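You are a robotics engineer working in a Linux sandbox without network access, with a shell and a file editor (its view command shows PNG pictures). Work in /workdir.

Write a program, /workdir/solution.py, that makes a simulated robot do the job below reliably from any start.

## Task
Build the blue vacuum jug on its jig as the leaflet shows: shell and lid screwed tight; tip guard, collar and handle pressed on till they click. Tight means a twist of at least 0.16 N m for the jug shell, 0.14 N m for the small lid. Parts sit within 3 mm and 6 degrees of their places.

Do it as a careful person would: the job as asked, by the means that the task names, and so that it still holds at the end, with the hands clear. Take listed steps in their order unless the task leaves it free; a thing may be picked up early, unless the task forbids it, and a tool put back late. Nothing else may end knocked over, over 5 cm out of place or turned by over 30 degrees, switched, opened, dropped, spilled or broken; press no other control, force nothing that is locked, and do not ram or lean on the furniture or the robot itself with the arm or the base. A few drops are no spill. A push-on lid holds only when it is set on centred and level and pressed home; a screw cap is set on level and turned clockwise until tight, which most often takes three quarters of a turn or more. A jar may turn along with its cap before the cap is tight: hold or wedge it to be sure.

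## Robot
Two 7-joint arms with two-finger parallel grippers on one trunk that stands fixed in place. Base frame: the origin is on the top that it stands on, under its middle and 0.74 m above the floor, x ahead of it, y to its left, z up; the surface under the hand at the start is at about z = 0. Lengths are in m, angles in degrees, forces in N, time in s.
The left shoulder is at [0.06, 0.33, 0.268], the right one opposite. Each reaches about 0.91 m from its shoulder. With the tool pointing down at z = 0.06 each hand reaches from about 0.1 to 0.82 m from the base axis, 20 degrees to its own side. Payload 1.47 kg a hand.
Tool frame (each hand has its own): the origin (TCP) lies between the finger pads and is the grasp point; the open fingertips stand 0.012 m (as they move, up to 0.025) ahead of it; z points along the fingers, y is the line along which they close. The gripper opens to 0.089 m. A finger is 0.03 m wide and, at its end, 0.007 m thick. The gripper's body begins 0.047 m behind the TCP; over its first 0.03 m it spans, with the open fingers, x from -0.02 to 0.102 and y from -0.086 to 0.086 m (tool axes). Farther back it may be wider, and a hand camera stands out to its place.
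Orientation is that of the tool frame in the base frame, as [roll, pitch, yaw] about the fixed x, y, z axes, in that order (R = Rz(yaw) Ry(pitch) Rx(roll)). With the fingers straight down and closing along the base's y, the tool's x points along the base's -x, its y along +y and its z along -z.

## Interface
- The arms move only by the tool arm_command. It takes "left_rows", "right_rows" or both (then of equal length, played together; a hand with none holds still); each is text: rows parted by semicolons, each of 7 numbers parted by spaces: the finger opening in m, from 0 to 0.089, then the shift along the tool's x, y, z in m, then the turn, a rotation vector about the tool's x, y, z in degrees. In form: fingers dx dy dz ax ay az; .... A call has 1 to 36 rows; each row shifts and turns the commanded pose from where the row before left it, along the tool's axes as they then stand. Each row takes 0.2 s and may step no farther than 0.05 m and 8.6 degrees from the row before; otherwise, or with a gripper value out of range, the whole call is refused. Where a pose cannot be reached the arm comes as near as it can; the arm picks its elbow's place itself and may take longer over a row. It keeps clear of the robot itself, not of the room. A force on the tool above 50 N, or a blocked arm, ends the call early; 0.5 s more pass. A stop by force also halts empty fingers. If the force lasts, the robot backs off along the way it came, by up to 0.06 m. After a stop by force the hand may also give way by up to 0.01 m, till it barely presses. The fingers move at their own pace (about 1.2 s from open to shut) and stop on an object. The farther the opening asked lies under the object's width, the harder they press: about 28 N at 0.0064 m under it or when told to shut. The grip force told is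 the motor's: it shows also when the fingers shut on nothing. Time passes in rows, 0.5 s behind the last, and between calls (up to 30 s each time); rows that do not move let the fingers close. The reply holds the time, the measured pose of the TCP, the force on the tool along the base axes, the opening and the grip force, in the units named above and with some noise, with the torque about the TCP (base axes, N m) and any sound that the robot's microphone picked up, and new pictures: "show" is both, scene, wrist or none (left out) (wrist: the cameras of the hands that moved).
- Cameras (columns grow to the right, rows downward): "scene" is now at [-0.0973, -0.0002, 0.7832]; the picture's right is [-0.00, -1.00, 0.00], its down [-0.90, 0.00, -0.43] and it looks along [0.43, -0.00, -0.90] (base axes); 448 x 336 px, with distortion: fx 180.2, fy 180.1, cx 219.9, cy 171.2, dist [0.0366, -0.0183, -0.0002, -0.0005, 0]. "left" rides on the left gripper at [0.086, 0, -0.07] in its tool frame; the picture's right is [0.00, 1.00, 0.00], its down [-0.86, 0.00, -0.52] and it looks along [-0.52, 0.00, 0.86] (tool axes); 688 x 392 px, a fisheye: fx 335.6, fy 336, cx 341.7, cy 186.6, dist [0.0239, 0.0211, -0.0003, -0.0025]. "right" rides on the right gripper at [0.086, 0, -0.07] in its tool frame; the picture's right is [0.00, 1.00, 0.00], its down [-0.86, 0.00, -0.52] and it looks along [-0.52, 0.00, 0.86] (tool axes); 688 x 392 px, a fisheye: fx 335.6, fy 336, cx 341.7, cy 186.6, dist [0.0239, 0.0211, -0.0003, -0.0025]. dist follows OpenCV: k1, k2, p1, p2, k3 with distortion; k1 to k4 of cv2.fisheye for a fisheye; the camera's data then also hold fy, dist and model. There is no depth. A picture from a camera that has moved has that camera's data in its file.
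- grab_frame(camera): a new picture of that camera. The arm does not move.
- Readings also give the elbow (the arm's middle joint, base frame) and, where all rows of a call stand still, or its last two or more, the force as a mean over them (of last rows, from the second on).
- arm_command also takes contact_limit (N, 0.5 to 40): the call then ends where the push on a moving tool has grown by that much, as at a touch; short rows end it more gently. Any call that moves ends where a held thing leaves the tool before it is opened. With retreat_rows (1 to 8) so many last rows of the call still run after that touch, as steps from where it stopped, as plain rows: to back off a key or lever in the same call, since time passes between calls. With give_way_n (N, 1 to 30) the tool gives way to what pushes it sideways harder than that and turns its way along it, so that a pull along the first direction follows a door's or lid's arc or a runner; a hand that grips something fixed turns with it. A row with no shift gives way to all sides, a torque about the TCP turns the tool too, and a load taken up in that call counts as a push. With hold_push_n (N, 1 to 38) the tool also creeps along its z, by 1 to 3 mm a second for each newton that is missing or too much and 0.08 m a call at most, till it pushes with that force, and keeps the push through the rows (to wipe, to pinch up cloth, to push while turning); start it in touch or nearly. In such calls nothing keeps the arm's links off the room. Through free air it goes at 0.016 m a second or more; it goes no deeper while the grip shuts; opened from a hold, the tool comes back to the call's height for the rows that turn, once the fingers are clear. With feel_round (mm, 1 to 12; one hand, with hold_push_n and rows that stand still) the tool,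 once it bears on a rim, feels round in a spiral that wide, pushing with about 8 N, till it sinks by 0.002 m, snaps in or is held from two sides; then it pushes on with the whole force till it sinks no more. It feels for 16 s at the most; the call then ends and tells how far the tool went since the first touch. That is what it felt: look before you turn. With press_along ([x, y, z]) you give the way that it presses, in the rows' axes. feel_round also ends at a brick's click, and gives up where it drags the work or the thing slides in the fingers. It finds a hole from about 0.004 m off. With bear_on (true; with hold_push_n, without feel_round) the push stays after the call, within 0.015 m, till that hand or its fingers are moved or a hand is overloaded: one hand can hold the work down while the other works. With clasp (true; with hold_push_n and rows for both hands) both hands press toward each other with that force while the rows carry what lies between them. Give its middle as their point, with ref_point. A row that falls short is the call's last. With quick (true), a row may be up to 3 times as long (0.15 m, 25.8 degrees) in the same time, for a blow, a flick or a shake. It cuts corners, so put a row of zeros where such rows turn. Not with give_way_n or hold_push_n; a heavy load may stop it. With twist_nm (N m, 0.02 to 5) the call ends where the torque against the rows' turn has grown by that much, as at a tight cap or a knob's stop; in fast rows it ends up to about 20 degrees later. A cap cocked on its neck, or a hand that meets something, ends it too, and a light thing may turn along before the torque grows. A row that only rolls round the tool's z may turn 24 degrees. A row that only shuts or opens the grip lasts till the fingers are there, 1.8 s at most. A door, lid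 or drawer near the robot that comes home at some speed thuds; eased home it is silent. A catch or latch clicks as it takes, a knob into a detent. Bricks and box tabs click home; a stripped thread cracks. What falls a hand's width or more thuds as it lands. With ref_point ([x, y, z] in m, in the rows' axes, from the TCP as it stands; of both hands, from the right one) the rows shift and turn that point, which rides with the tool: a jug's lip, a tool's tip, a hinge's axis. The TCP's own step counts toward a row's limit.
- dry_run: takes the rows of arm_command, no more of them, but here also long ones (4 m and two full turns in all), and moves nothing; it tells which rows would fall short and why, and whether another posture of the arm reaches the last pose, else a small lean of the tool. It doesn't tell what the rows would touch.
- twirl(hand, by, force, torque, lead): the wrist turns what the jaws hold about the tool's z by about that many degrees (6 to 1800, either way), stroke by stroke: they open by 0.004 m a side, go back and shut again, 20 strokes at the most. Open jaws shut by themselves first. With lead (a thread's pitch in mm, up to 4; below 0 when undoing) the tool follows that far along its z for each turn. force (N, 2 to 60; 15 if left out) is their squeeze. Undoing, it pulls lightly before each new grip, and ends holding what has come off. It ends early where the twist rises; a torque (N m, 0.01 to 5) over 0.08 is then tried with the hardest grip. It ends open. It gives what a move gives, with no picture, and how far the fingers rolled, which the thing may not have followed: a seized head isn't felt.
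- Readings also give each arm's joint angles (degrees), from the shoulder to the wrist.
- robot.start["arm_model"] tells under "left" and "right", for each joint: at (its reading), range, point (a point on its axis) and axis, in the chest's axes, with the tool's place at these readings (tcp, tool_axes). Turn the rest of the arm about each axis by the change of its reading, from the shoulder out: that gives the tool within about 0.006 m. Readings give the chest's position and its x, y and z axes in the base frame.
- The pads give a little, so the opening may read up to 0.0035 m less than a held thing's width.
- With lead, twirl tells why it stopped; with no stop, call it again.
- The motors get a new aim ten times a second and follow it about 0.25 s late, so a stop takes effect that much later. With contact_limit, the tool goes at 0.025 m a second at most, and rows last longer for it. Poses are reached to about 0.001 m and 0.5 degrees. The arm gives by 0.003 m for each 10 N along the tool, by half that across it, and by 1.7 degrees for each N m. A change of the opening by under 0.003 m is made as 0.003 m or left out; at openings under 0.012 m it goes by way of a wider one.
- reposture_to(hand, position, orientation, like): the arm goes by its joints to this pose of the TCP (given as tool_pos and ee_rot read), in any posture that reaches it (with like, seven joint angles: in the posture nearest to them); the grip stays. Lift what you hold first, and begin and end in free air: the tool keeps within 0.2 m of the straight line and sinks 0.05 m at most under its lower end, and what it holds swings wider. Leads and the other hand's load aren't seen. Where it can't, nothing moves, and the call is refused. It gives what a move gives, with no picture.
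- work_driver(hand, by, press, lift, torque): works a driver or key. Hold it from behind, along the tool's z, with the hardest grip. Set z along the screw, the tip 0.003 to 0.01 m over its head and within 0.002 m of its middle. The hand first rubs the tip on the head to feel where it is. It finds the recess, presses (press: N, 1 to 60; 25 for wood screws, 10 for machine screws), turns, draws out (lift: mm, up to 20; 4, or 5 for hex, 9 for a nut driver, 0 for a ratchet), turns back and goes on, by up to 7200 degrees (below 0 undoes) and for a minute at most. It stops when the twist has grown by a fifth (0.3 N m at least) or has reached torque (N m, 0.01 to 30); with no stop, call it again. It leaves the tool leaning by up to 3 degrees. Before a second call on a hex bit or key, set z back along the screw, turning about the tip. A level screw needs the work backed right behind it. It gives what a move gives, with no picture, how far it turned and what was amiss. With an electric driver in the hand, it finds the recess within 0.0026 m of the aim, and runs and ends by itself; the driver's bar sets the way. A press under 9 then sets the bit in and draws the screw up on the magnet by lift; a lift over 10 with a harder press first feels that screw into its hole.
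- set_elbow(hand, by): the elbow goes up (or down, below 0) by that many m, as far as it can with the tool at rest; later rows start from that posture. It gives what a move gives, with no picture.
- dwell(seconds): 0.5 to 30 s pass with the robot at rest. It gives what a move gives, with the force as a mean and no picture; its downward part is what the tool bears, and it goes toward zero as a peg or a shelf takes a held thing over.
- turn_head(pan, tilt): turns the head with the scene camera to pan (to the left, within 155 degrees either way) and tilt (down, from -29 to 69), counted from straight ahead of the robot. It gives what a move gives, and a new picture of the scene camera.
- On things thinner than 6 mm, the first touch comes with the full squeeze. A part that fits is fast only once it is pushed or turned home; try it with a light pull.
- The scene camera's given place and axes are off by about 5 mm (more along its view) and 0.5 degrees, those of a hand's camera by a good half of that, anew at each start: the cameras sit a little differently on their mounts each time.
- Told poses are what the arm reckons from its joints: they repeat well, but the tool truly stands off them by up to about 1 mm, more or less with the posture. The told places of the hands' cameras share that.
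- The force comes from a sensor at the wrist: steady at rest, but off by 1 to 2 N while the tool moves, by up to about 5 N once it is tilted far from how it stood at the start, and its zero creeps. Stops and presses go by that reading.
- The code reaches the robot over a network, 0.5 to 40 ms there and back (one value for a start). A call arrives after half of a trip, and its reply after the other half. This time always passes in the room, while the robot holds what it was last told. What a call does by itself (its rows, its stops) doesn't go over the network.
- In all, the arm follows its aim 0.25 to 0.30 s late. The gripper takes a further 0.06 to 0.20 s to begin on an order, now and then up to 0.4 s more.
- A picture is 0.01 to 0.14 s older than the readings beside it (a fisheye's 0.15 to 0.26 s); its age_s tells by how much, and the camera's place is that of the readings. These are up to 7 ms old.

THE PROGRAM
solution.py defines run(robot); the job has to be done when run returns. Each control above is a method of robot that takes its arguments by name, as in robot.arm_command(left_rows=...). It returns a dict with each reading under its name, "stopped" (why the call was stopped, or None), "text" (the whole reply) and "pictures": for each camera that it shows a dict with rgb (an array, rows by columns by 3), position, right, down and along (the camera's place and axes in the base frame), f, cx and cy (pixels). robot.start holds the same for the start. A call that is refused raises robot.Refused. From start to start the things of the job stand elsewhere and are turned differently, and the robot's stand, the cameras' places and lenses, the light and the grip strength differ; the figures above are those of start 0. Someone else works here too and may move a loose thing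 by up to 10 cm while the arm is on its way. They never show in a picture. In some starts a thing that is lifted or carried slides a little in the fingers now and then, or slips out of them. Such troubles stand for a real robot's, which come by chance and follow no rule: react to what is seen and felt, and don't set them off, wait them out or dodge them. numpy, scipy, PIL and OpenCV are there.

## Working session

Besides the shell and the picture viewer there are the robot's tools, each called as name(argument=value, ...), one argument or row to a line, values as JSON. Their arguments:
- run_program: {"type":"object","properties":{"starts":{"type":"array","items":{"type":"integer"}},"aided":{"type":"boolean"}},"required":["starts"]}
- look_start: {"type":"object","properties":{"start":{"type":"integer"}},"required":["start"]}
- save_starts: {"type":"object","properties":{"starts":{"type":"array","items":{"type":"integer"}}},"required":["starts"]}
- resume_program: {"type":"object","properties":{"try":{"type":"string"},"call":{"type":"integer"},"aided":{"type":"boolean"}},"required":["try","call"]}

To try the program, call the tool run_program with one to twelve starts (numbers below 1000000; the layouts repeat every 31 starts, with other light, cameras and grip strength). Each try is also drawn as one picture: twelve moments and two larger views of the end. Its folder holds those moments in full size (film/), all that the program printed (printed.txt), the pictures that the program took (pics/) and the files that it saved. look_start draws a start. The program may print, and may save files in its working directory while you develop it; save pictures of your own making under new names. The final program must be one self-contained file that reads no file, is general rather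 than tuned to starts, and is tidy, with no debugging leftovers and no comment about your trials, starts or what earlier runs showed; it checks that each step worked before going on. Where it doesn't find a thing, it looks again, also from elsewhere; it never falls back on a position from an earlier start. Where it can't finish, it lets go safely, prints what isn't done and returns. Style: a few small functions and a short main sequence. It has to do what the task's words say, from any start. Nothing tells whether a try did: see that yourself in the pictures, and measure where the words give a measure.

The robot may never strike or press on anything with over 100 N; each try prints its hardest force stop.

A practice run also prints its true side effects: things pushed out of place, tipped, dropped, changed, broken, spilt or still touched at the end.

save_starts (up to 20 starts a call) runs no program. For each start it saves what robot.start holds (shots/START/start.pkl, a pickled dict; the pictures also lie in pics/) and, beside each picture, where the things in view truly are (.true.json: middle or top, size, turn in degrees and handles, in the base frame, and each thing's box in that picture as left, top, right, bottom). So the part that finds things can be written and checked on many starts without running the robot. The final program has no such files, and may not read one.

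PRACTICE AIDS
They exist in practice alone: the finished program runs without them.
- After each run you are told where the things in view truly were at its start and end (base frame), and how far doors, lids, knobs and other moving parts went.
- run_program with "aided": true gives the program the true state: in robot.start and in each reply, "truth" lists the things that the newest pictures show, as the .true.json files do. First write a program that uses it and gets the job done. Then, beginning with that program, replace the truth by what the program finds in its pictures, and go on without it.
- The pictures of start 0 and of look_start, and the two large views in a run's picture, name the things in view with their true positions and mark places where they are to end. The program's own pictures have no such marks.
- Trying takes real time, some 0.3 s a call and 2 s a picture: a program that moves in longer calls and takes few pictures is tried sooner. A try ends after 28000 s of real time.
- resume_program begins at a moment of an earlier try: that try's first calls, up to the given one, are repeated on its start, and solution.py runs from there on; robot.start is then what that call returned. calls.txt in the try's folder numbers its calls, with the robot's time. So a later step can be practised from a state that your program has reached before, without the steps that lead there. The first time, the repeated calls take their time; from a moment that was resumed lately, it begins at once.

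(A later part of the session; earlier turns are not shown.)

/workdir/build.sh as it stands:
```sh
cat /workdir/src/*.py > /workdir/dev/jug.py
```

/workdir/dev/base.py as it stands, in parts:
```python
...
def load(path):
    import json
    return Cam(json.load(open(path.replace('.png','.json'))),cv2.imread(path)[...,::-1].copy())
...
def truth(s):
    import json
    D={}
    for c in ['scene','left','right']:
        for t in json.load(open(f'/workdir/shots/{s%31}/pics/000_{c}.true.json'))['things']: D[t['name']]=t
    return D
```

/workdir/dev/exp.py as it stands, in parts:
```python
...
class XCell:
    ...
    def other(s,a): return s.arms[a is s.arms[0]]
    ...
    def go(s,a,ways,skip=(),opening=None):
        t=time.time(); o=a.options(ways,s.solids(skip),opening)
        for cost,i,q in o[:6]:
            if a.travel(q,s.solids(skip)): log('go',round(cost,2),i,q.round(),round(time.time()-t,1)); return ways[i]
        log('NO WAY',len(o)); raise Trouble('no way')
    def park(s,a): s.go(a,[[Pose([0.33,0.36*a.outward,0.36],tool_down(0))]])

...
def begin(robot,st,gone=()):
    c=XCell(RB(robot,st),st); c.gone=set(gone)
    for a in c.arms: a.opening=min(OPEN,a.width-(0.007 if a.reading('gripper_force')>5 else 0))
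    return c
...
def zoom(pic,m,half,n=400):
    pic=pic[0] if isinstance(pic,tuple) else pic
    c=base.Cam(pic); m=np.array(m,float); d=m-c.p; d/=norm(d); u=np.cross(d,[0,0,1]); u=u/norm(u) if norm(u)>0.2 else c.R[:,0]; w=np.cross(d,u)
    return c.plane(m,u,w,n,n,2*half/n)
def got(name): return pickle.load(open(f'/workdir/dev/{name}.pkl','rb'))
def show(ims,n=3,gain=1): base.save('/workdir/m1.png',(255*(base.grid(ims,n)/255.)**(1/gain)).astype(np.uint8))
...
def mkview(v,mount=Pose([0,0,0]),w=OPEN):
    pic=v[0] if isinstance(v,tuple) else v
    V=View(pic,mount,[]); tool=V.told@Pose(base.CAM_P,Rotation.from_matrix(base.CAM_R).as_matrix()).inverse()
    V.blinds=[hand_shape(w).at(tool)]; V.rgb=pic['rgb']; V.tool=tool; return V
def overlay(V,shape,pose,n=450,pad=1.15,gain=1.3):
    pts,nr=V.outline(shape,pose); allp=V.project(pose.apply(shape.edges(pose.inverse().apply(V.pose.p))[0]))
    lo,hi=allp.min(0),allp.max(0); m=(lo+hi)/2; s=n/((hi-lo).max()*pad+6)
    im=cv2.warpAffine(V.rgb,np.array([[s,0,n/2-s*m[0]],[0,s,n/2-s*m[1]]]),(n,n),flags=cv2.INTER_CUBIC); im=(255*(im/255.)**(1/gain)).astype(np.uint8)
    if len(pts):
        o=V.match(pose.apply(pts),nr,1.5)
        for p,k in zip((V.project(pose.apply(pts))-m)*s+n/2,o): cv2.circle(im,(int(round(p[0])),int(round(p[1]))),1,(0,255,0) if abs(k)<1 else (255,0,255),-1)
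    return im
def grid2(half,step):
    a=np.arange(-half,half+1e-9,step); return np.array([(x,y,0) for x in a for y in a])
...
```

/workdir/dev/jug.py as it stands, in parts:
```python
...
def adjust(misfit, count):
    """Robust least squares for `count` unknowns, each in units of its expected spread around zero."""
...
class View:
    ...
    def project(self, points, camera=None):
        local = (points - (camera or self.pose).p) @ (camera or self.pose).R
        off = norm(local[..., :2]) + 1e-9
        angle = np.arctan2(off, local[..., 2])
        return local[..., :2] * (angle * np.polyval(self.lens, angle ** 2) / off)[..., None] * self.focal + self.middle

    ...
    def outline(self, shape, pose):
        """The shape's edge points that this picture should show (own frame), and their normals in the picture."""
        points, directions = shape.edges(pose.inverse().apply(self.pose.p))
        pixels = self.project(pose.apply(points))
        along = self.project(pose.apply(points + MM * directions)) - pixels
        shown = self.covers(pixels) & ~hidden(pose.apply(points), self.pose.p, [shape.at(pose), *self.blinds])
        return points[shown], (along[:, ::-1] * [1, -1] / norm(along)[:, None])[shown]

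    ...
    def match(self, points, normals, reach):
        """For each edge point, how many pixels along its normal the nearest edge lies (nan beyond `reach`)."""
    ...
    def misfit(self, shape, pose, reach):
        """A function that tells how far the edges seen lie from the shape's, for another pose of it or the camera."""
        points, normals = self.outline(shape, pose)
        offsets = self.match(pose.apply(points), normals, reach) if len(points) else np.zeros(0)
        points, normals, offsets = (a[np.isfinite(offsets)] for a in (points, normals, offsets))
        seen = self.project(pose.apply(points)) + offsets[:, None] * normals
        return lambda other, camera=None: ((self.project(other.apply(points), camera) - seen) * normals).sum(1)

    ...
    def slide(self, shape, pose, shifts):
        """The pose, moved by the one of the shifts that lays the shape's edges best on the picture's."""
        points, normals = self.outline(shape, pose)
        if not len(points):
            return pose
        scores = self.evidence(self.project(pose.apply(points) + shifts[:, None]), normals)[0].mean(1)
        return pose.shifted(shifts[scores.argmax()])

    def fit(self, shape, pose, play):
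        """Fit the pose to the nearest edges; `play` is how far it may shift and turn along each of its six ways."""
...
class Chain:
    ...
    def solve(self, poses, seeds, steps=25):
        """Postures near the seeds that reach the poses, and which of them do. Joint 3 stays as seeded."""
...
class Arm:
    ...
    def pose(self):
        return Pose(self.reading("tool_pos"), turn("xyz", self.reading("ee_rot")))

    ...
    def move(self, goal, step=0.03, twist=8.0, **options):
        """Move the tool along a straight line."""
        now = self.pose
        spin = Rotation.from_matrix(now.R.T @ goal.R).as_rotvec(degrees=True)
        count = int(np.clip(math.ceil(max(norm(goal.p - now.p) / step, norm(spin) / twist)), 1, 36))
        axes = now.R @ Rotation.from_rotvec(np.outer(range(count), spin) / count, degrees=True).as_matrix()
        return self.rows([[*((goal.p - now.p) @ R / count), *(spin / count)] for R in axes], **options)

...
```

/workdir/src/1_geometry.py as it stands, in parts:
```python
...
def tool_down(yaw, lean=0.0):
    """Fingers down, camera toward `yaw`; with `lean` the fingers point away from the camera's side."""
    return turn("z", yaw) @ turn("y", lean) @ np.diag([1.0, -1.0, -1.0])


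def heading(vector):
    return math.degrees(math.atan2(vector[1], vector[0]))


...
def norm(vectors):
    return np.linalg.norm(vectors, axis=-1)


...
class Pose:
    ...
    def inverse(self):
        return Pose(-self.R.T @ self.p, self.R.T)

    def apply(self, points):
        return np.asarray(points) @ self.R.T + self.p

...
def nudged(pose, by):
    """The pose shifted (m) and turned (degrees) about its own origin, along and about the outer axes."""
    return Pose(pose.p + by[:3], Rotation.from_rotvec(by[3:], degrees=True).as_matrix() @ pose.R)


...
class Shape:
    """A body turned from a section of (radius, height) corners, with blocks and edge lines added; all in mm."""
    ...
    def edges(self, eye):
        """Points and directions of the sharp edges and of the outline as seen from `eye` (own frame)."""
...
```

View /workdir/m1.png

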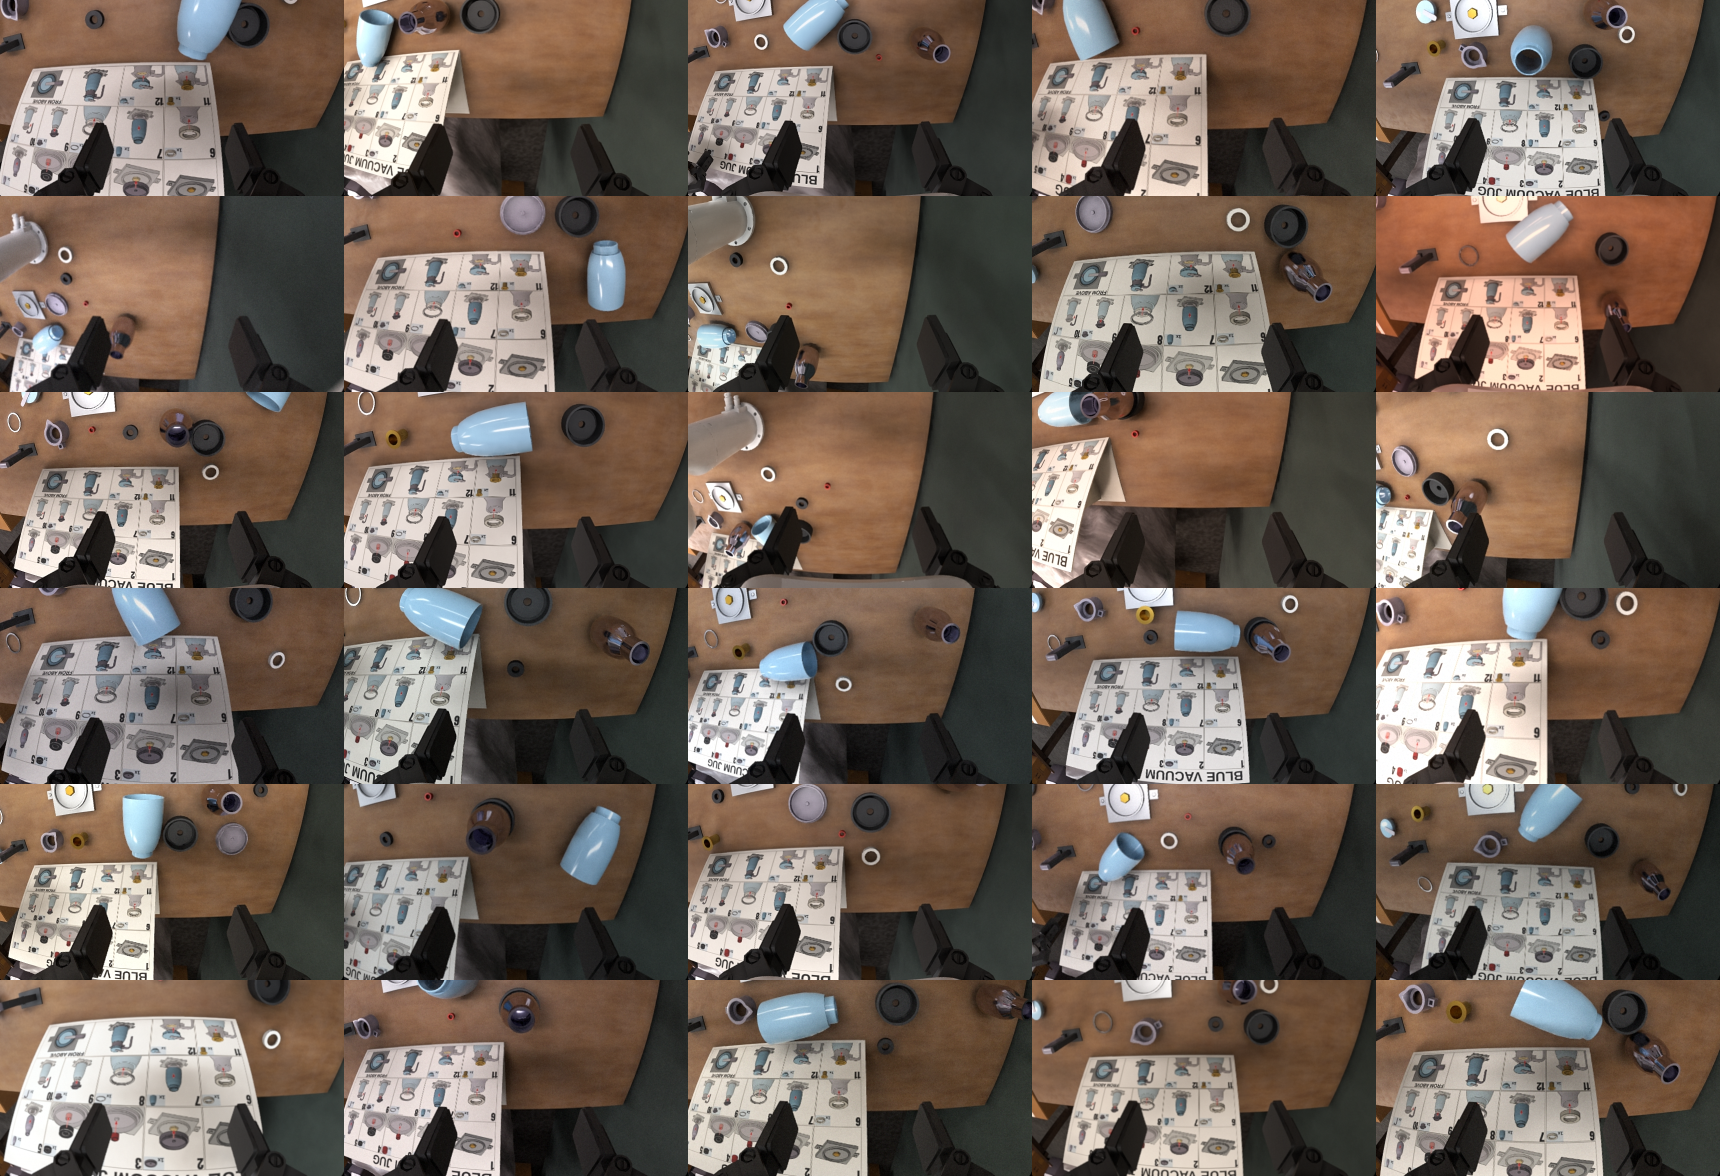

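```bash
cd /workdir && df -h . | tail -1; ls runs/033_start4/pics | head; sed -i '/done = np.append/d' src/3_vision.py && sh build.sh && python3 - <<'E'
import sys; sys.path.insert(0,'/workdir/dev')
from exp import *
D=got('show22b'); print(list(D))
J=np.array([0.28,-0.09,0.012])
ims=[]
for k in range(6):
    V=mkview(D[('jig',k)]); print(V.tool.p,V.tool.yaw,V.tool.tilt)
    ims.append(zoom(D[('jig',k)],J,0.09,560))
show(ims,3,1.0)
E
```

```text
/dev/vda        252G  1.8G   80G   3% /
350_left.json
350_left.png
363_left.json
363_left.png
373_left.json
373_left.png
389_left.json
389_left.png
[('neck gasket', 'hover'), ('neck gasket', 'hand'), ('neck gasket', 'side', 0), ('neck gasket', 'side', 70), ('neck gasket', 'under'), ('shell', 1), ('shell', 2), ('jig', 0), ('jig', 1), ('jig', 2), ('jig', 3), ('jig', 4), ('jig', 5)]
[ 0.2793 -0.0892  0.0791] 0.08656147865370784 179.84686091307213
[ 0.2793 -0.0897  0.0793] 89.88665938700426 179.90612434798692
[ 0.2797 -0.0899  0.0792] -89.87187081146205 179.8171290396267
[ 0.2795 -0.0894  0.0794] 179.94231434648265 179.9412476952418
[ 0.2803 -0.0901  0.0391] 0.17869232672637536 179.7981940267745
[ 0.2796 -0.0897  0.139 ] 44.85783724064673 179.8565598138899
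```

View /workdir/m1.png

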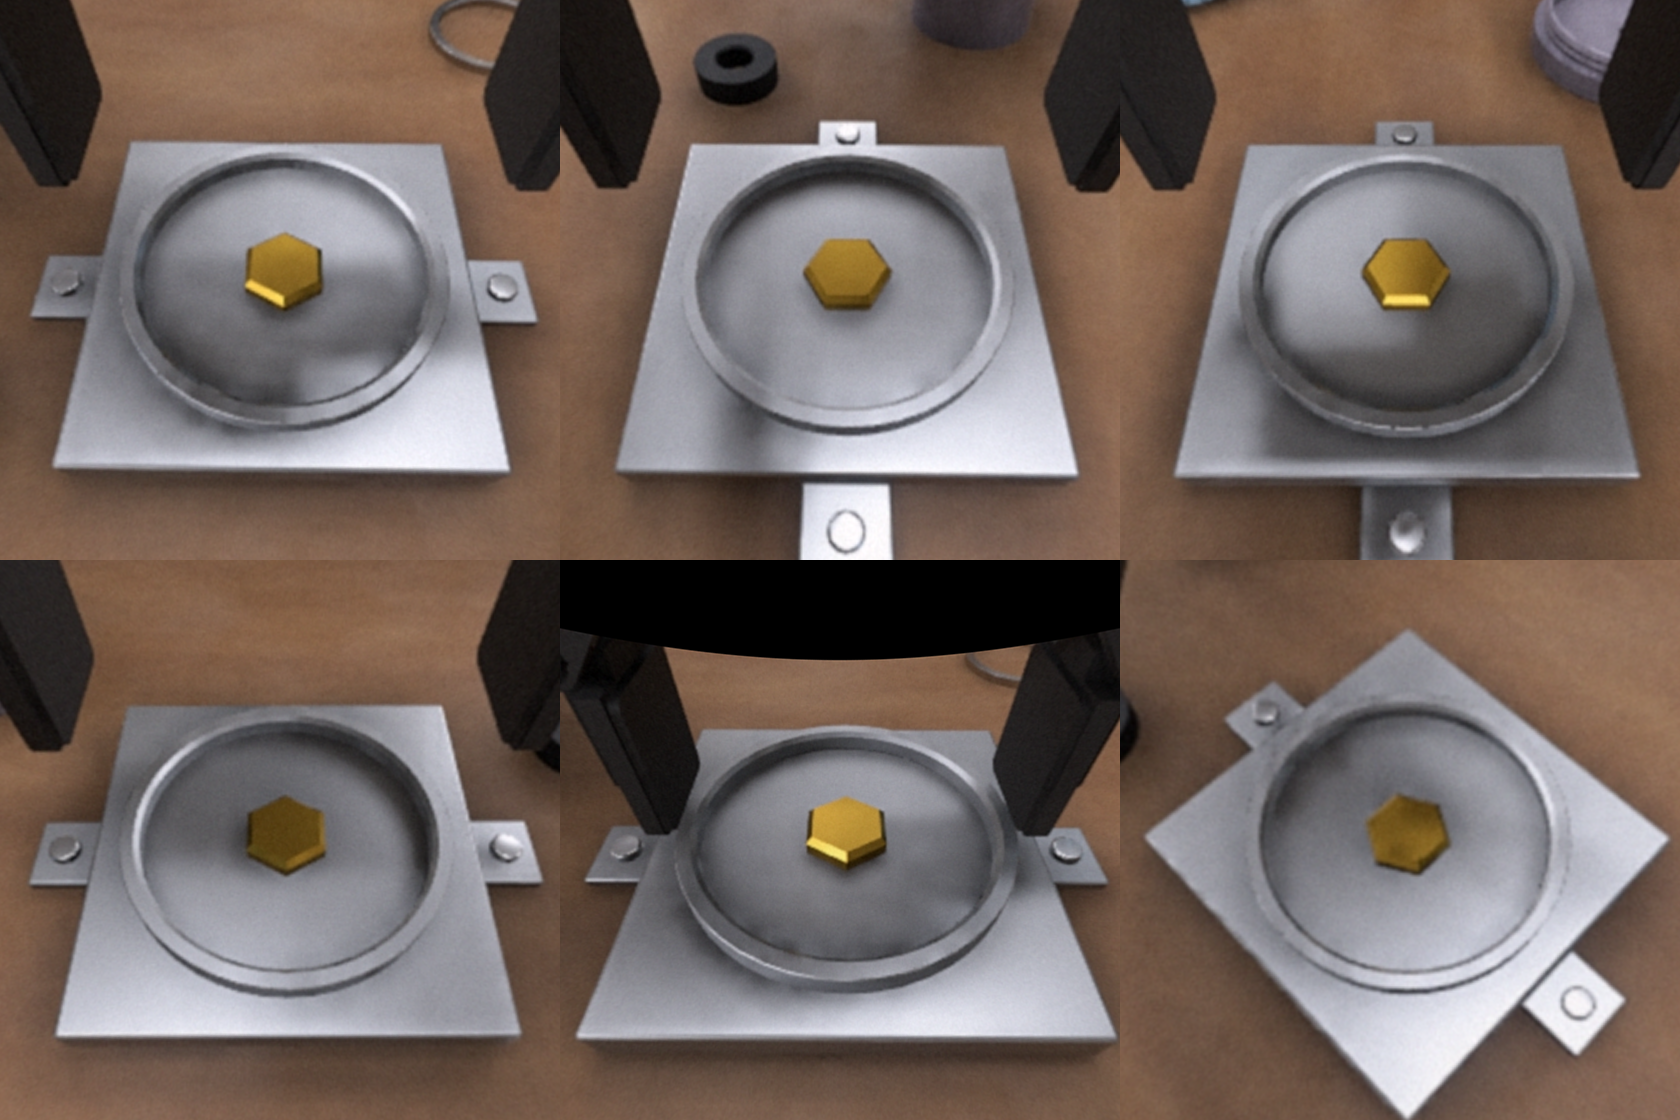

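```bash
cd /workdir && cat >> dev/exp.py <<'E'

CAMERA=Pose(base.CAM_P,Rotation.from_matrix(base.CAM_R).as_matrix())
def whichstart(robot):
    p=np.array(robot.start['left_tool_pos']+robot.start['right_tool_pos'])
    T={t['name']:t for t in robot.start['truth']}
    return int(np.argmin([sum(norm(np.array(t['centre'])-T[n]['centre']) for n,t in truth(s).items() if n in T) for s in range(31)]))
def gaze(spot,h,yaws=range(0,360,30),lean=-31):
    return [[Pose(np.array([*spot[:2],h])-tool_down(y,lean)@CAMERA.p,tool_down(y,lean))] for y in yaws]
E
cat > solution.py <<'E'
import sys; sys.path.insert(0,'/workdir/dev')
from exp import *
def run(robot):
    st=whichstart(robot); c=begin(robot,st); D={'start':st}
    def shot(a,key):
        r=robot.grab_frame(camera=a.side); p=dict(r['pictures'][a.side]); p['rgb']=cv2.imencode('.png',p['rgb'])[1]; D[key]=(p,r['truth'],a.side,a.width)
    for a in c.arms: a.move(Pose([*a.pose.p[:2],0.38],a.pose.R))
    for a in c.arms:
        try:
            c.park(c.other(a))
            for k,y in enumerate((0.12,0.40) if a is c.left else (-0.08,-0.33)):
                c.go(a,gaze([0.30,y],0.45,(0,180))); shot(a,('survey',a.side,k))
            h=heading(c.jig-a.shoulder)
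            for k,(y,z) in enumerate([(-45,0.2),(135,0.2),(90,0.075),(-90,0.075)]):
                c.go(a,[[Pose(c.jig+[0,0,z+dz],tool_down(h+y+dy))] for dy in (0,-20,20) for dz in (0,0.03)][:6]); shot(a,('jig',a.side,k))
        except Trouble as e: print('fail',a.side,e)
        for n,t in list(c.T.items())+[('cup',dict(centre=[*(c.jig[:2]+[0.125,0.27]),0.015],tilt=0,foot_top_z=[0,0.03]))]:
            if n=='leaflet' or (t['centre'][1]>c.jig[1]-0.02)!=(a is c.left): continue
            top=np.array([*t['centre'][:2],0.088 if t['tilt'] else t['foot_top_z'][1]])
            for leans in ((0,),(20,-20,35,-35)):
                try: c.go(a,[[Pose(top-0.06*tool_down(y,l)[:,2],tool_down(y,l))] for y in range(0,360,30) for l in leans]); shot(a,('hover',n)); break
                except Trouble: print('no',n,leans)
    pickle.dump(D,open(f'/workdir/dev/data/{st}_{int(time.time())%100000}.pkl','wb'))
E
mkdir -p dev/data
```

```text
(no output)
```

run_program(
  starts=[35,61,49],
  aided=true,
)

```text
start 35: the program ran to its end; ended at 88 s after 66 calls; force stops 0; side effects: none; picture: runs/034_start35/film.png
truly, at the start (base frame, m): small base cap middle [0.131, 0.078, 0.01], turned 16.0 degrees; rubber cushion middle [0.587, 0.367, 0.006], turned -42.0 degrees; glass liner middle [0.281, 0.297, 0.068], turned -161.0 degrees; neck gasket middle [0.33, 0.384, 0.006], turned -86.0 degrees; trim ring middle [0.346, -0.421, 0.002], turned -159.0 degrees; short strainer middle [0.351, -0.102, 0.021], turned 91.0 degrees; tip guard middle [0.162, 0.239, 0.006], turned 0.0 degrees; jug shell middle [0.363, 0.152, 0.068], turned -79.0 degrees; spout collar middle [0.384, 0.001, 0.018], turned 55.0 degrees; jug handle middle [0.415, -0.251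, 0.064], turned 90.0 degrees; small lid middle [0.26, -0.114, 0.016], turned -123.0 degrees; leaflet middle [0.551, 0.098, 0.133], turned -91.0 degrees
truly, at the end (base frame, m): small base cap middle [0.131, 0.078, 0.01], turned 16.0 degrees; rubber cushion middle [0.587, 0.367, 0.006], turned -42.0 degrees; glass liner middle [0.281, 0.297, 0.068], turned -161.0 degrees; neck gasket middle [0.33, 0.384, 0.006], turned -86.0 degrees; trim ring middle [0.346, -0.421, 0.002], turned -159.0 degrees; short strainer middle [0.351, -0.102, 0.021], turned 91.0 degrees; jug shell middle [0.363, 0.152, 0.068], turned -79.0 degrees; spout collar middle [0.384, 0.001, 0.018], turned 55.0 degrees; jug handle middle [0.415, -0.251, 0.064], turned 90.0 degrees; small lid middle [0.26, -0.114, 0.016], turned -123.0 degrees; leaflet middle [0.551, 0.098, 0.133], turned -91.0 degrees
no rubber cushion (0,)
no tip guard (0,)

start 61: the program ran to its end; ended at 93 s after 66 calls; force stops 0; side effects: none; picture: runs/034_start61/film.png
truly, at the start (base frame, m): small base cap middle [0.087, 0.091, 0.01], turned -180.0 degrees; rubber cushion middle [0.201, 0.27, 0.006], turned 27.0 degrees; glass liner middle [0.375, -0.01, 0.044], turned 102.0 degrees; neck gasket middle [0.266, 0.384, 0.006], turned 33.0 degrees; trim ring middle [0.184, 0.109, 0.002], turned 162.0 degrees; short strainer middle [0.502, -0.27, 0.021], turned 69.0 degrees; tip guard middle [0.424, 0.392, 0.006], turned -144.0 degrees; jug shell middle [0.315, 0.146, 0.043], turned -169.0 degrees; spout collar middle [0.274, -0.209, 0.018], turned 84.0 degrees; jug handle middle [0.365, -0.301, 0.064], turned 90.0 degrees; small lid middle [0.265, -0.323, 0.016], turned 153.0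 degrees; leaflet middle [0.52, -0.007, 0.133], turned -92.0 degrees
truly, at the end (base frame, m): small base cap middle [0.087, 0.091, 0.01], turned -180.0 degrees; rubber cushion middle [0.201, 0.27, 0.006], turned 27.0 degrees; glass liner middle [0.375, -0.01, 0.044], turned 102.0 degrees; neck gasket middle [0.266, 0.384, 0.006], turned 33.0 degrees; trim ring middle [0.184, 0.109, 0.002], turned 162.0 degrees; short strainer middle [0.502, -0.27, 0.021], turned 69.0 degrees; tip guard middle [0.424, 0.392, 0.006], turned -144.0 degrees; jug shell middle [0.315, 0.146, 0.043], turned -169.0 degrees; spout collar middle [0.274, -0.209, 0.018], turned 84.0 degrees; jug handle middle [0.365, -0.301, 0.064], turned 90.0 degrees; small lid middle [0.265, -0.323, 0.016], turned 153.0 degrees; leaflet middle [0.52, -0.007, 0.133], turned -92.0 degrees
no rubber cushion (0,)

start 49: the program ran to its end; ended at 90 s after 66 calls; force stops 0; side effects: none; picture: runs/034_start49/film.png
truly, at the start (base frame, m): small base cap middle [0.086, 0.114, 0.01], turned -66.0 degrees; rubber cushion middle [0.416, 0.105, 0.006], turned -23.0 degrees; glass liner middle [0.405, 0.38, 0.072], turned -90.0 degrees; neck gasket middle [0.324, 0.45, 0.006], turned -154.0 degrees; trim ring middle [0.408, -0.242, 0.002], turned -106.0 degrees; short strainer middle [0.354, 0.109, 0.021], turned -173.0 degrees; tip guard middle [0.199, 0.191, 0.006], turned 65.0 degrees; jug shell middle [0.399, 0.247, 0.043], turned -2.0 degrees; spout collar middle [0.324, -0.05, 0.018], turned -115.0 degrees; jug handle middle [0.415, -0.151, 0.064], turned 90.0 degrees; small lid middle [0.268, -0.27, 0.016], turned 128.0 degrees; leaflet middle [0.569, 0.12, 0.133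], turned -90.0 degrees
truly, at the end (base frame, m): small base cap middle [0.086, 0.114, 0.01], turned -66.0 degrees; rubber cushion middle [0.416, 0.105, 0.006], turned -23.0 degrees; glass liner middle [0.405, 0.38, 0.072], turned -90.0 degrees; neck gasket middle [0.324, 0.45, 0.006], turned -154.0 degrees; trim ring middle [0.408, -0.242, 0.002], turned -106.0 degrees; short strainer middle [0.354, 0.109, 0.021], turned -173.0 degrees; jug shell middle [0.399, 0.247, 0.043], turned -2.0 degrees; spout collar middle [0.324, -0.05, 0.018], turned -115.0 degrees; jug handle middle [0.415, -0.151, 0.064], turned 90.0 degrees; small lid middle [0.268, -0.27, 0.016], turned 128.0 degrees; leaflet middle [0.569, 0.12, 0.133], turned -90.0 degrees
no cup (0,)
```

```bash
cd /workdir && cat >> dev/exp.py <<'E'
import glob
def data(st=None):
    out=[]
    for f in sorted(glob.glob(f'/workdir/dev/data/{"*" if st is None else st}_*.pkl')):
        D=pickle.load(open(f,'rb')); D['file']=f; out.append(D)
    return out
def dview(e,mount=Pose([0,0,0])):
    p=dict(e[0]); p['rgb']=cv2.imdecode(p['rgb'],1); return mkview(p,mount,e[3])
def jigof(st): h=truth(st)['jug handle']['centre']; return np.array([h[0]-0.135,h[1]+0.261,0])
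E
python3 - <<'E'
import sys; sys.path.insert(0,'/workdir/dev')
from exp import *
ims=[]
for st in (30,18):
    D=data(st)[0]; print(list(D))
    ims+=[dview(D[k]).rgb for k in [('survey','left',1),('survey','left',0),('survey','right',0),('survey','right',1)]]
show(ims,2)
E
```

```text
['start', ('survey', 'left', 0), ('survey', 'left', 1), ('jig', 'left', 0), ('jig', 'left', 1), ('jig', 'left', 2), ('jig', 'left', 3), ('hover', 'small base cap'), ('hover', 'rubber cushion'), ('hover', 'glass liner'), ('hover', 'neck gasket'), ('hover', 'trim ring'), ('hover', 'tip guard'), ('hover', 'jug shell'), ('hover', 'cup'), ('survey', 'right', 0), ('survey', 'right', 1), ('jig', 'right', 0), ('jig', 'right', 1), ('jig', 'right', 2), ('jig', 'right', 3), ('hover', 'short strainer'), ('hover', 'spout collar'), ('hover', 'jug handle'), ('hover', 'small lid'), 'file']
['start', ('survey', 'left', 0), ('survey', 'left', 1), ('jig', 'left', 0), ('jig', 'left', 1), ('jig', 'left', 2), ('jig', 'left', 3), ('hover', 'small base cap'), ('hover', 'rubber cushion'), ('hover', 'glass liner'), ('hover', 'neck gasket'), ('hover', 'short strainer'), ('hover', 'tip guard'), ('hover', 'jug shell'), ('hover', 'cup'), ('survey', 'right', 0), ('survey', 'right', 1), ('jig', 'right', 0), ('jig', 'right', 1), ('jig', 'right', 2), ('jig', 'right', 3), ('hover', 'trim ring'), ('hover', 'spout collar'), ('hover', 'jug handle'), ('hover', 'small lid'), 'file']
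```

View /workdir/m1.png

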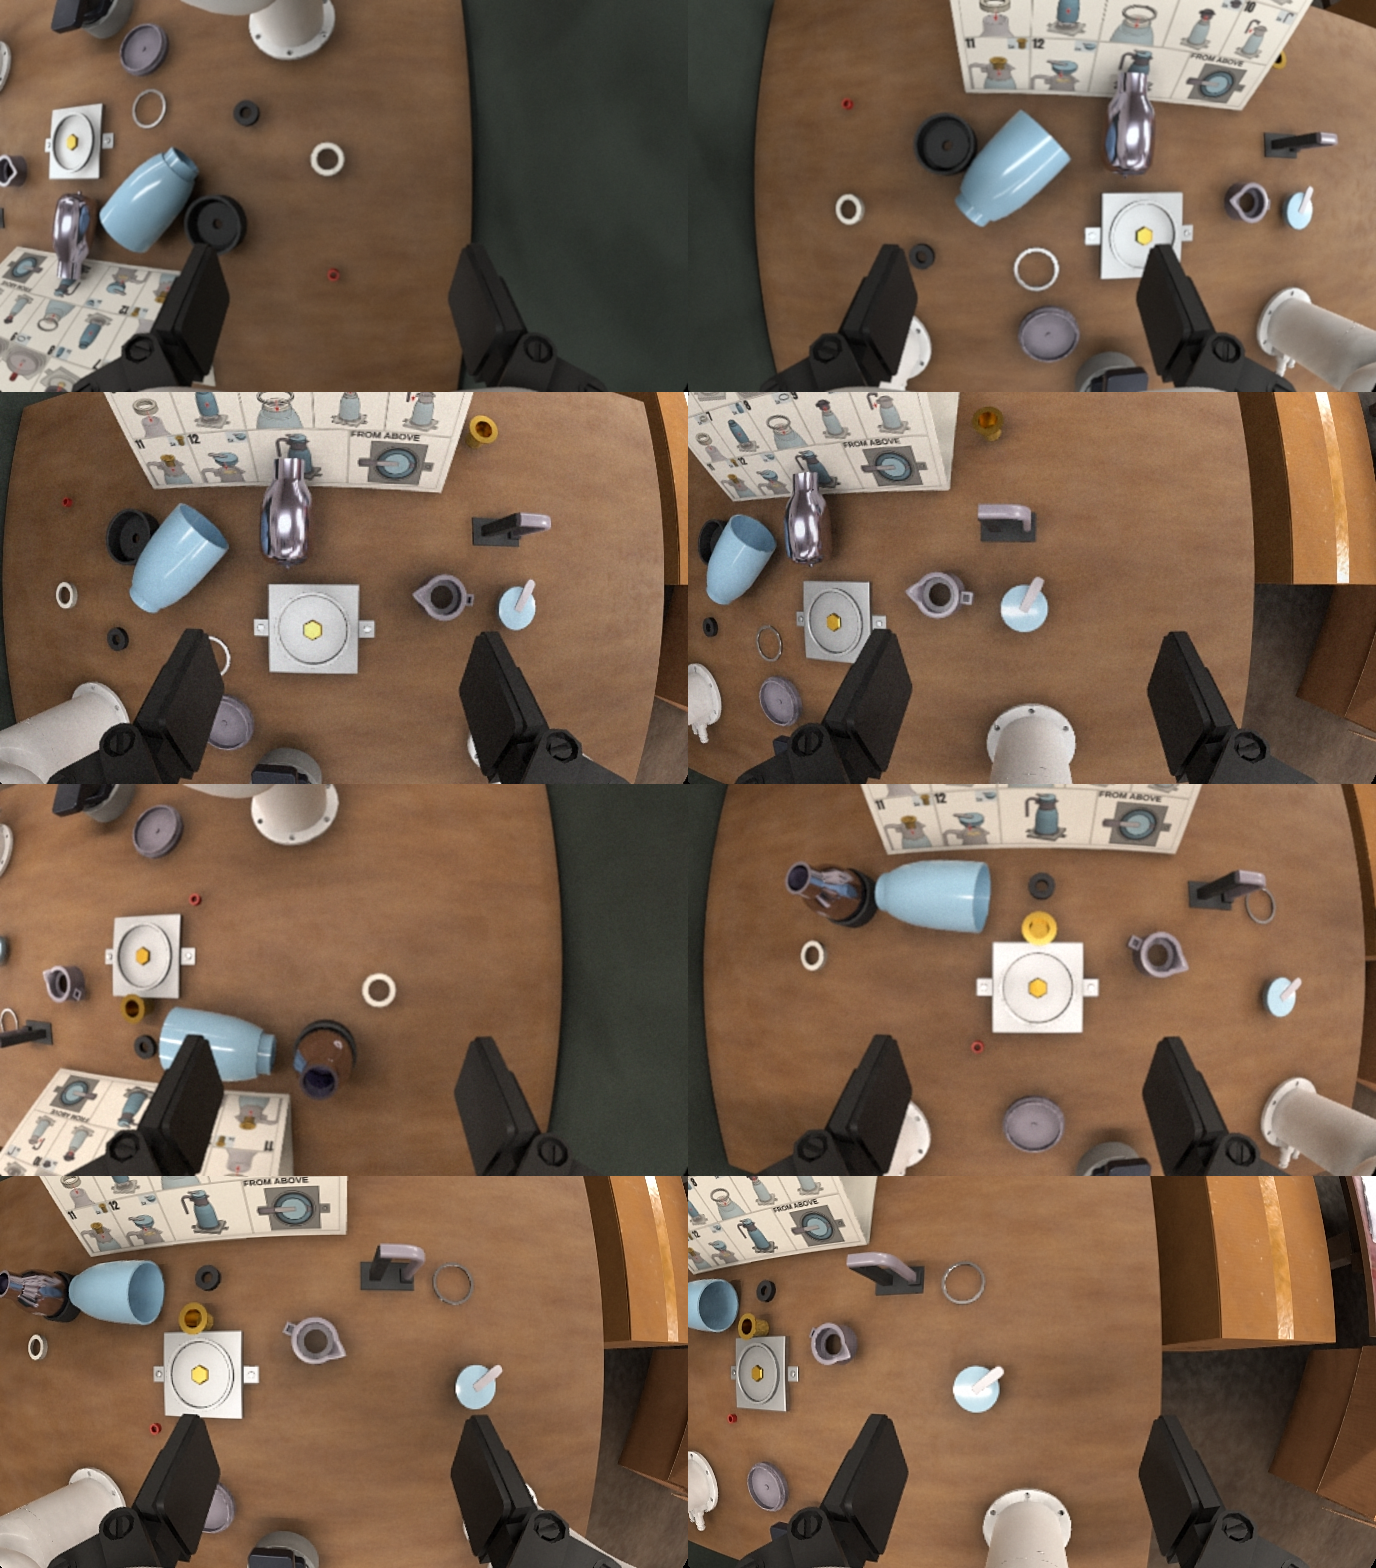

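```bash
cd /workdir && cat > dev/fit.py <<'E'
import sys; sys.path.insert(0,'/workdir/dev')
from exp import *
from scipy.spatial import cKDTree
def dimfit(make,x0,items,play,sig=1.5,reaches=(3,2,1.5,1.5),verbose=True):
    """items: list of [V,pose]; make(x)->Shape; poses get individually fitted with `play`"""
    names=list(x0); x0=np.array(list(x0.values()),float); x=x0.copy(); mk=lambda x: make(**dict(zip(names,x)))
    for reach in reaches:
        S=mk(x); Sd=[mk(x+0.05*e) for e in np.eye(len(x))]
        H=np.eye(len(x))/sig**2; g=(x-x0)/sig**2; errs=[]
        for it in items:
            V,pose=it[:2]; pl=it[2] if len(it)>2 else play
            if np.any(pl): it[1]=pose=V.fit(S,pose,pl)
            pts,nr=V.outline(S,pose)
            if len(pts)<5: continue
            o=V.match(pose.apply(pts),nr,reach); k=np.isfinite(o); pts,nr,o=pts[k],nr[k],o[k]
            if len(pts)<5: continue
            base_=V.project(pose.apply(pts)); eye=pose.inverse().apply(V.pose.p); J=[]
            for s in Sd:
                p2,d2=s.edges(eye); i=cKDTree(p2).query(pts)[1]; q=p2[i]+d2[i]*((pts-p2[i])*d2[i]).sum(1)[:,None]
                J.append(np.clip(((V.project(pose.apply(q))-base_)*nr).sum(1)/0.05,-5,5))
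            Jp=[((V.project(nudged(pose,0.01*pl*e).apply(pts))-base_)*nr).sum(1)/0.01 for e in np.eye(6)]
            J=np.array(J+Jp); w=1/(1+(o/0.6)**2); A=(J*w)@J.T; b=-(J*w)@o; n=len(x)
            A[n:,n:]+=np.eye(6); K=A[:n,n:]@np.linalg.inv(A[n:,n:]); H+=A[:n,:n]-K@A[n:,:n]; g+=b[:n]-K@b[n:]; errs+=list(o)
        x-=np.linalg.solve(H,g)
    if verbose: print({n:round(float(v),2) for n,v in zip(names,x)},'sd',np.sqrt(np.diag(np.linalg.inv(H))).round(2),'mad',np.median(np.abs(errs)).round(2))
    return dict(zip(names,x))
def rect(x0,x1,y0,y1,z): return [(x0,y0,z),(x1,y0,z),(x1,y1,z),(x0,y1,z),(x0,y0,z)]
MOUNT=np.array([.002,.002,.002,.3,.3,.3]); JP=np.array([.005,.005,.0005,.1,.1,1])
def calibrate(views,shape,pose):
    def state(x): return nudged(Pose([0,0,0]),MOUNT*x[:6]),nudged(pose,JP*x[6:])
    x=np.zeros(12); fits=[]
    for V in views: V.pose=V.told; fits.append(V.fit(shape,V.slide(shape,pose,grid2(0.008,0.0005)),np.array([.003,.003,.003,.5,.5,1])))
    ms=[V.misfit(shape,p,1.5) for V,p in zip(views,fits)]
    def mis(x):
        m,p=state(x); return np.concatenate([f(p,V.told@m) for f,V in zip(ms,views)])
    x=adjust(mis,12); m,p=state(x)
    for V in views: V.pose=V.told@m
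    return m,p,np.median(abs(mis(x)))
E
cat > dev/t1.py <<'E'
from fit import *
def jig(h=60,zt=12,ri=45,ro=50,zf=16,R=12.5,zh=17,lw=12,le=78,lz=3):
    return Shape([(0,0),(ro,0),(ro,zt),(ro+0.001,zt),(ro,zf),(ri,zf),(ri,zt),(0,zt)][:0]+[(ri,zt),(ro,zt),(ro,zf),(ri,zf)],blocks=[[(-h,h),(-h,h),(0,zt)]],
      lines=[rect(-h,h,-h,h,zt),[(R*math.cos(a),R*math.sin(a),zh) for a in np.radians(np.arange(0,361,60))]]+[[(-lw,s*60,lz),(-lw,s*le,lz),(lw,s*le,lz),(lw,s*60,lz)] for s in(1,-1)])
x=dict(h=60,ri=45,ro=50,zf=16,R=13,lw=12,le=78,lz=3)
for it in range(2):
  items=[]
  for D in data():
    for side in('left','right'):
        vs=[dview(D[('jig',side,k)]) for k in range(4)]
        m,p,mad=calibrate(vs,jig(**x),Pose(jigof(D['start'])))
        print(D['start'],side,m.p*1000,Rotation.from_matrix(m.R).as_rotvec(degrees=True),(p.p-jigof(D['start']))*1000,Rotation.from_matrix(p.R).as_rotvec(degrees=True),mad.round(2))
        items+=[[V,p] for V in vs]
  x=dimfit(jig,x,items,np.zeros(6))
show([overlay(V,jig(**x),p,560,1.0,1) for V,p in items[:6]])
E
cd dev && time python3 t1.py
```

```text
18 left [ 1.2181 -4.5041 -1.8937] [-0.5139 -0.1306 -0.1706] [0.2148 0.3789 0.0213] [ 0.0058 -0.0184 -0.1106] 0.68
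18 right [ 2.9229  0.2892 -0.3635] [-0.4578  0.1833  0.0264] [ 0.1589  0.4296 -0.0283] [ 0.0041 -0.0576  0.12  ] 0.62
30 left [ 1.8019 -4.2539 -1.8106] [-0.4821  0.016  -0.0467] [ 0.1134 -0.1074  0.0546] [ 0.0481  0.026  -0.2696] 0.59
30 right [-0.0347  1.9779  0.1358] [-0.3669 -0.2409 -0.1873] [ 0.1937  0.1212 -0.0536] [-0.0137 -0.0467 -0.088 ] 0.65
4 left [-2.7337 -0.8168 -2.1117] [-0.5154  0.5573  0.3973] [-0.4141  0.2871 -0.1027] [-0.0982  0.0615 -0.3633] 0.72
4 right [-3.5505  0.5376  2.4701] [-0.4131  0.3852  0.3702] [-0.3278  0.5812  0.1171] [ 0.0122 -0.0101 -0.0148] 0.57
{'h': 59.72, 'ri': 45.14, 'ro': 50.05, 'zf': 15.97, 'R': 13.21, 'lw': 11.91, 'le': 78.28, 'lz': 3.14} sd [0.02 0.02 0.02 0.05 0.04 0.03 0.11 0.09] mad 0.61
18 left [ 1.7313 -3.1072 -0.7044] [-0.181  -0.2059 -0.2404] [ 0.1149 -0.0119  0.0487] [ 0.065  -0.0466 -0.0916] 0.62
18 right [ 2.9105  0.2203 -0.5893] [-0.4793  0.1554  0.0044] [ 0.2785  0.5507 -0.0365] [ 0.0037 -0.084   0.0978] 0.6
30 left [ 0.9735  0.4791 -1.2985] [0.3743 0.0815 0.1379] [ 0.9335  0.44   -0.0878] [ 0.0642 -0.0399 -0.2144] 1.09
30 right [0.1887 1.9287 0.5697] [-0.3724 -0.2973 -0.2275] [ 0.123  -0.1467 -0.0283] [-0.0398 -0.1436 -0.1093] 0.6
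4 left [-1.404   0.127  -2.0532] [-0.3228  0.3083  0.2226] [-0.499   0.443  -0.1297] [-0.0102  0.079  -0.1369] 0.62
4 right [-3.3767  0.7148  2.886 ] [-0.334   0.34    0.3328] [-0.2624  0.5443  0.1214] [-0.0001 -0.0316  0.0226] 0.56
{'h': 59.53, 'ri': 45.28, 'ro': 50.09, 'zf': 16.08, 'R': 13.5, 'lw': 11.9, 'le': 78.54, 'lz': 3.2} sd [0.02 0.02 0.02 0.05 0.04 0.03 0.13 0.08] mad 0.58
real	0m23.822s
user	0m23.685s
sys	0m0.545s
```

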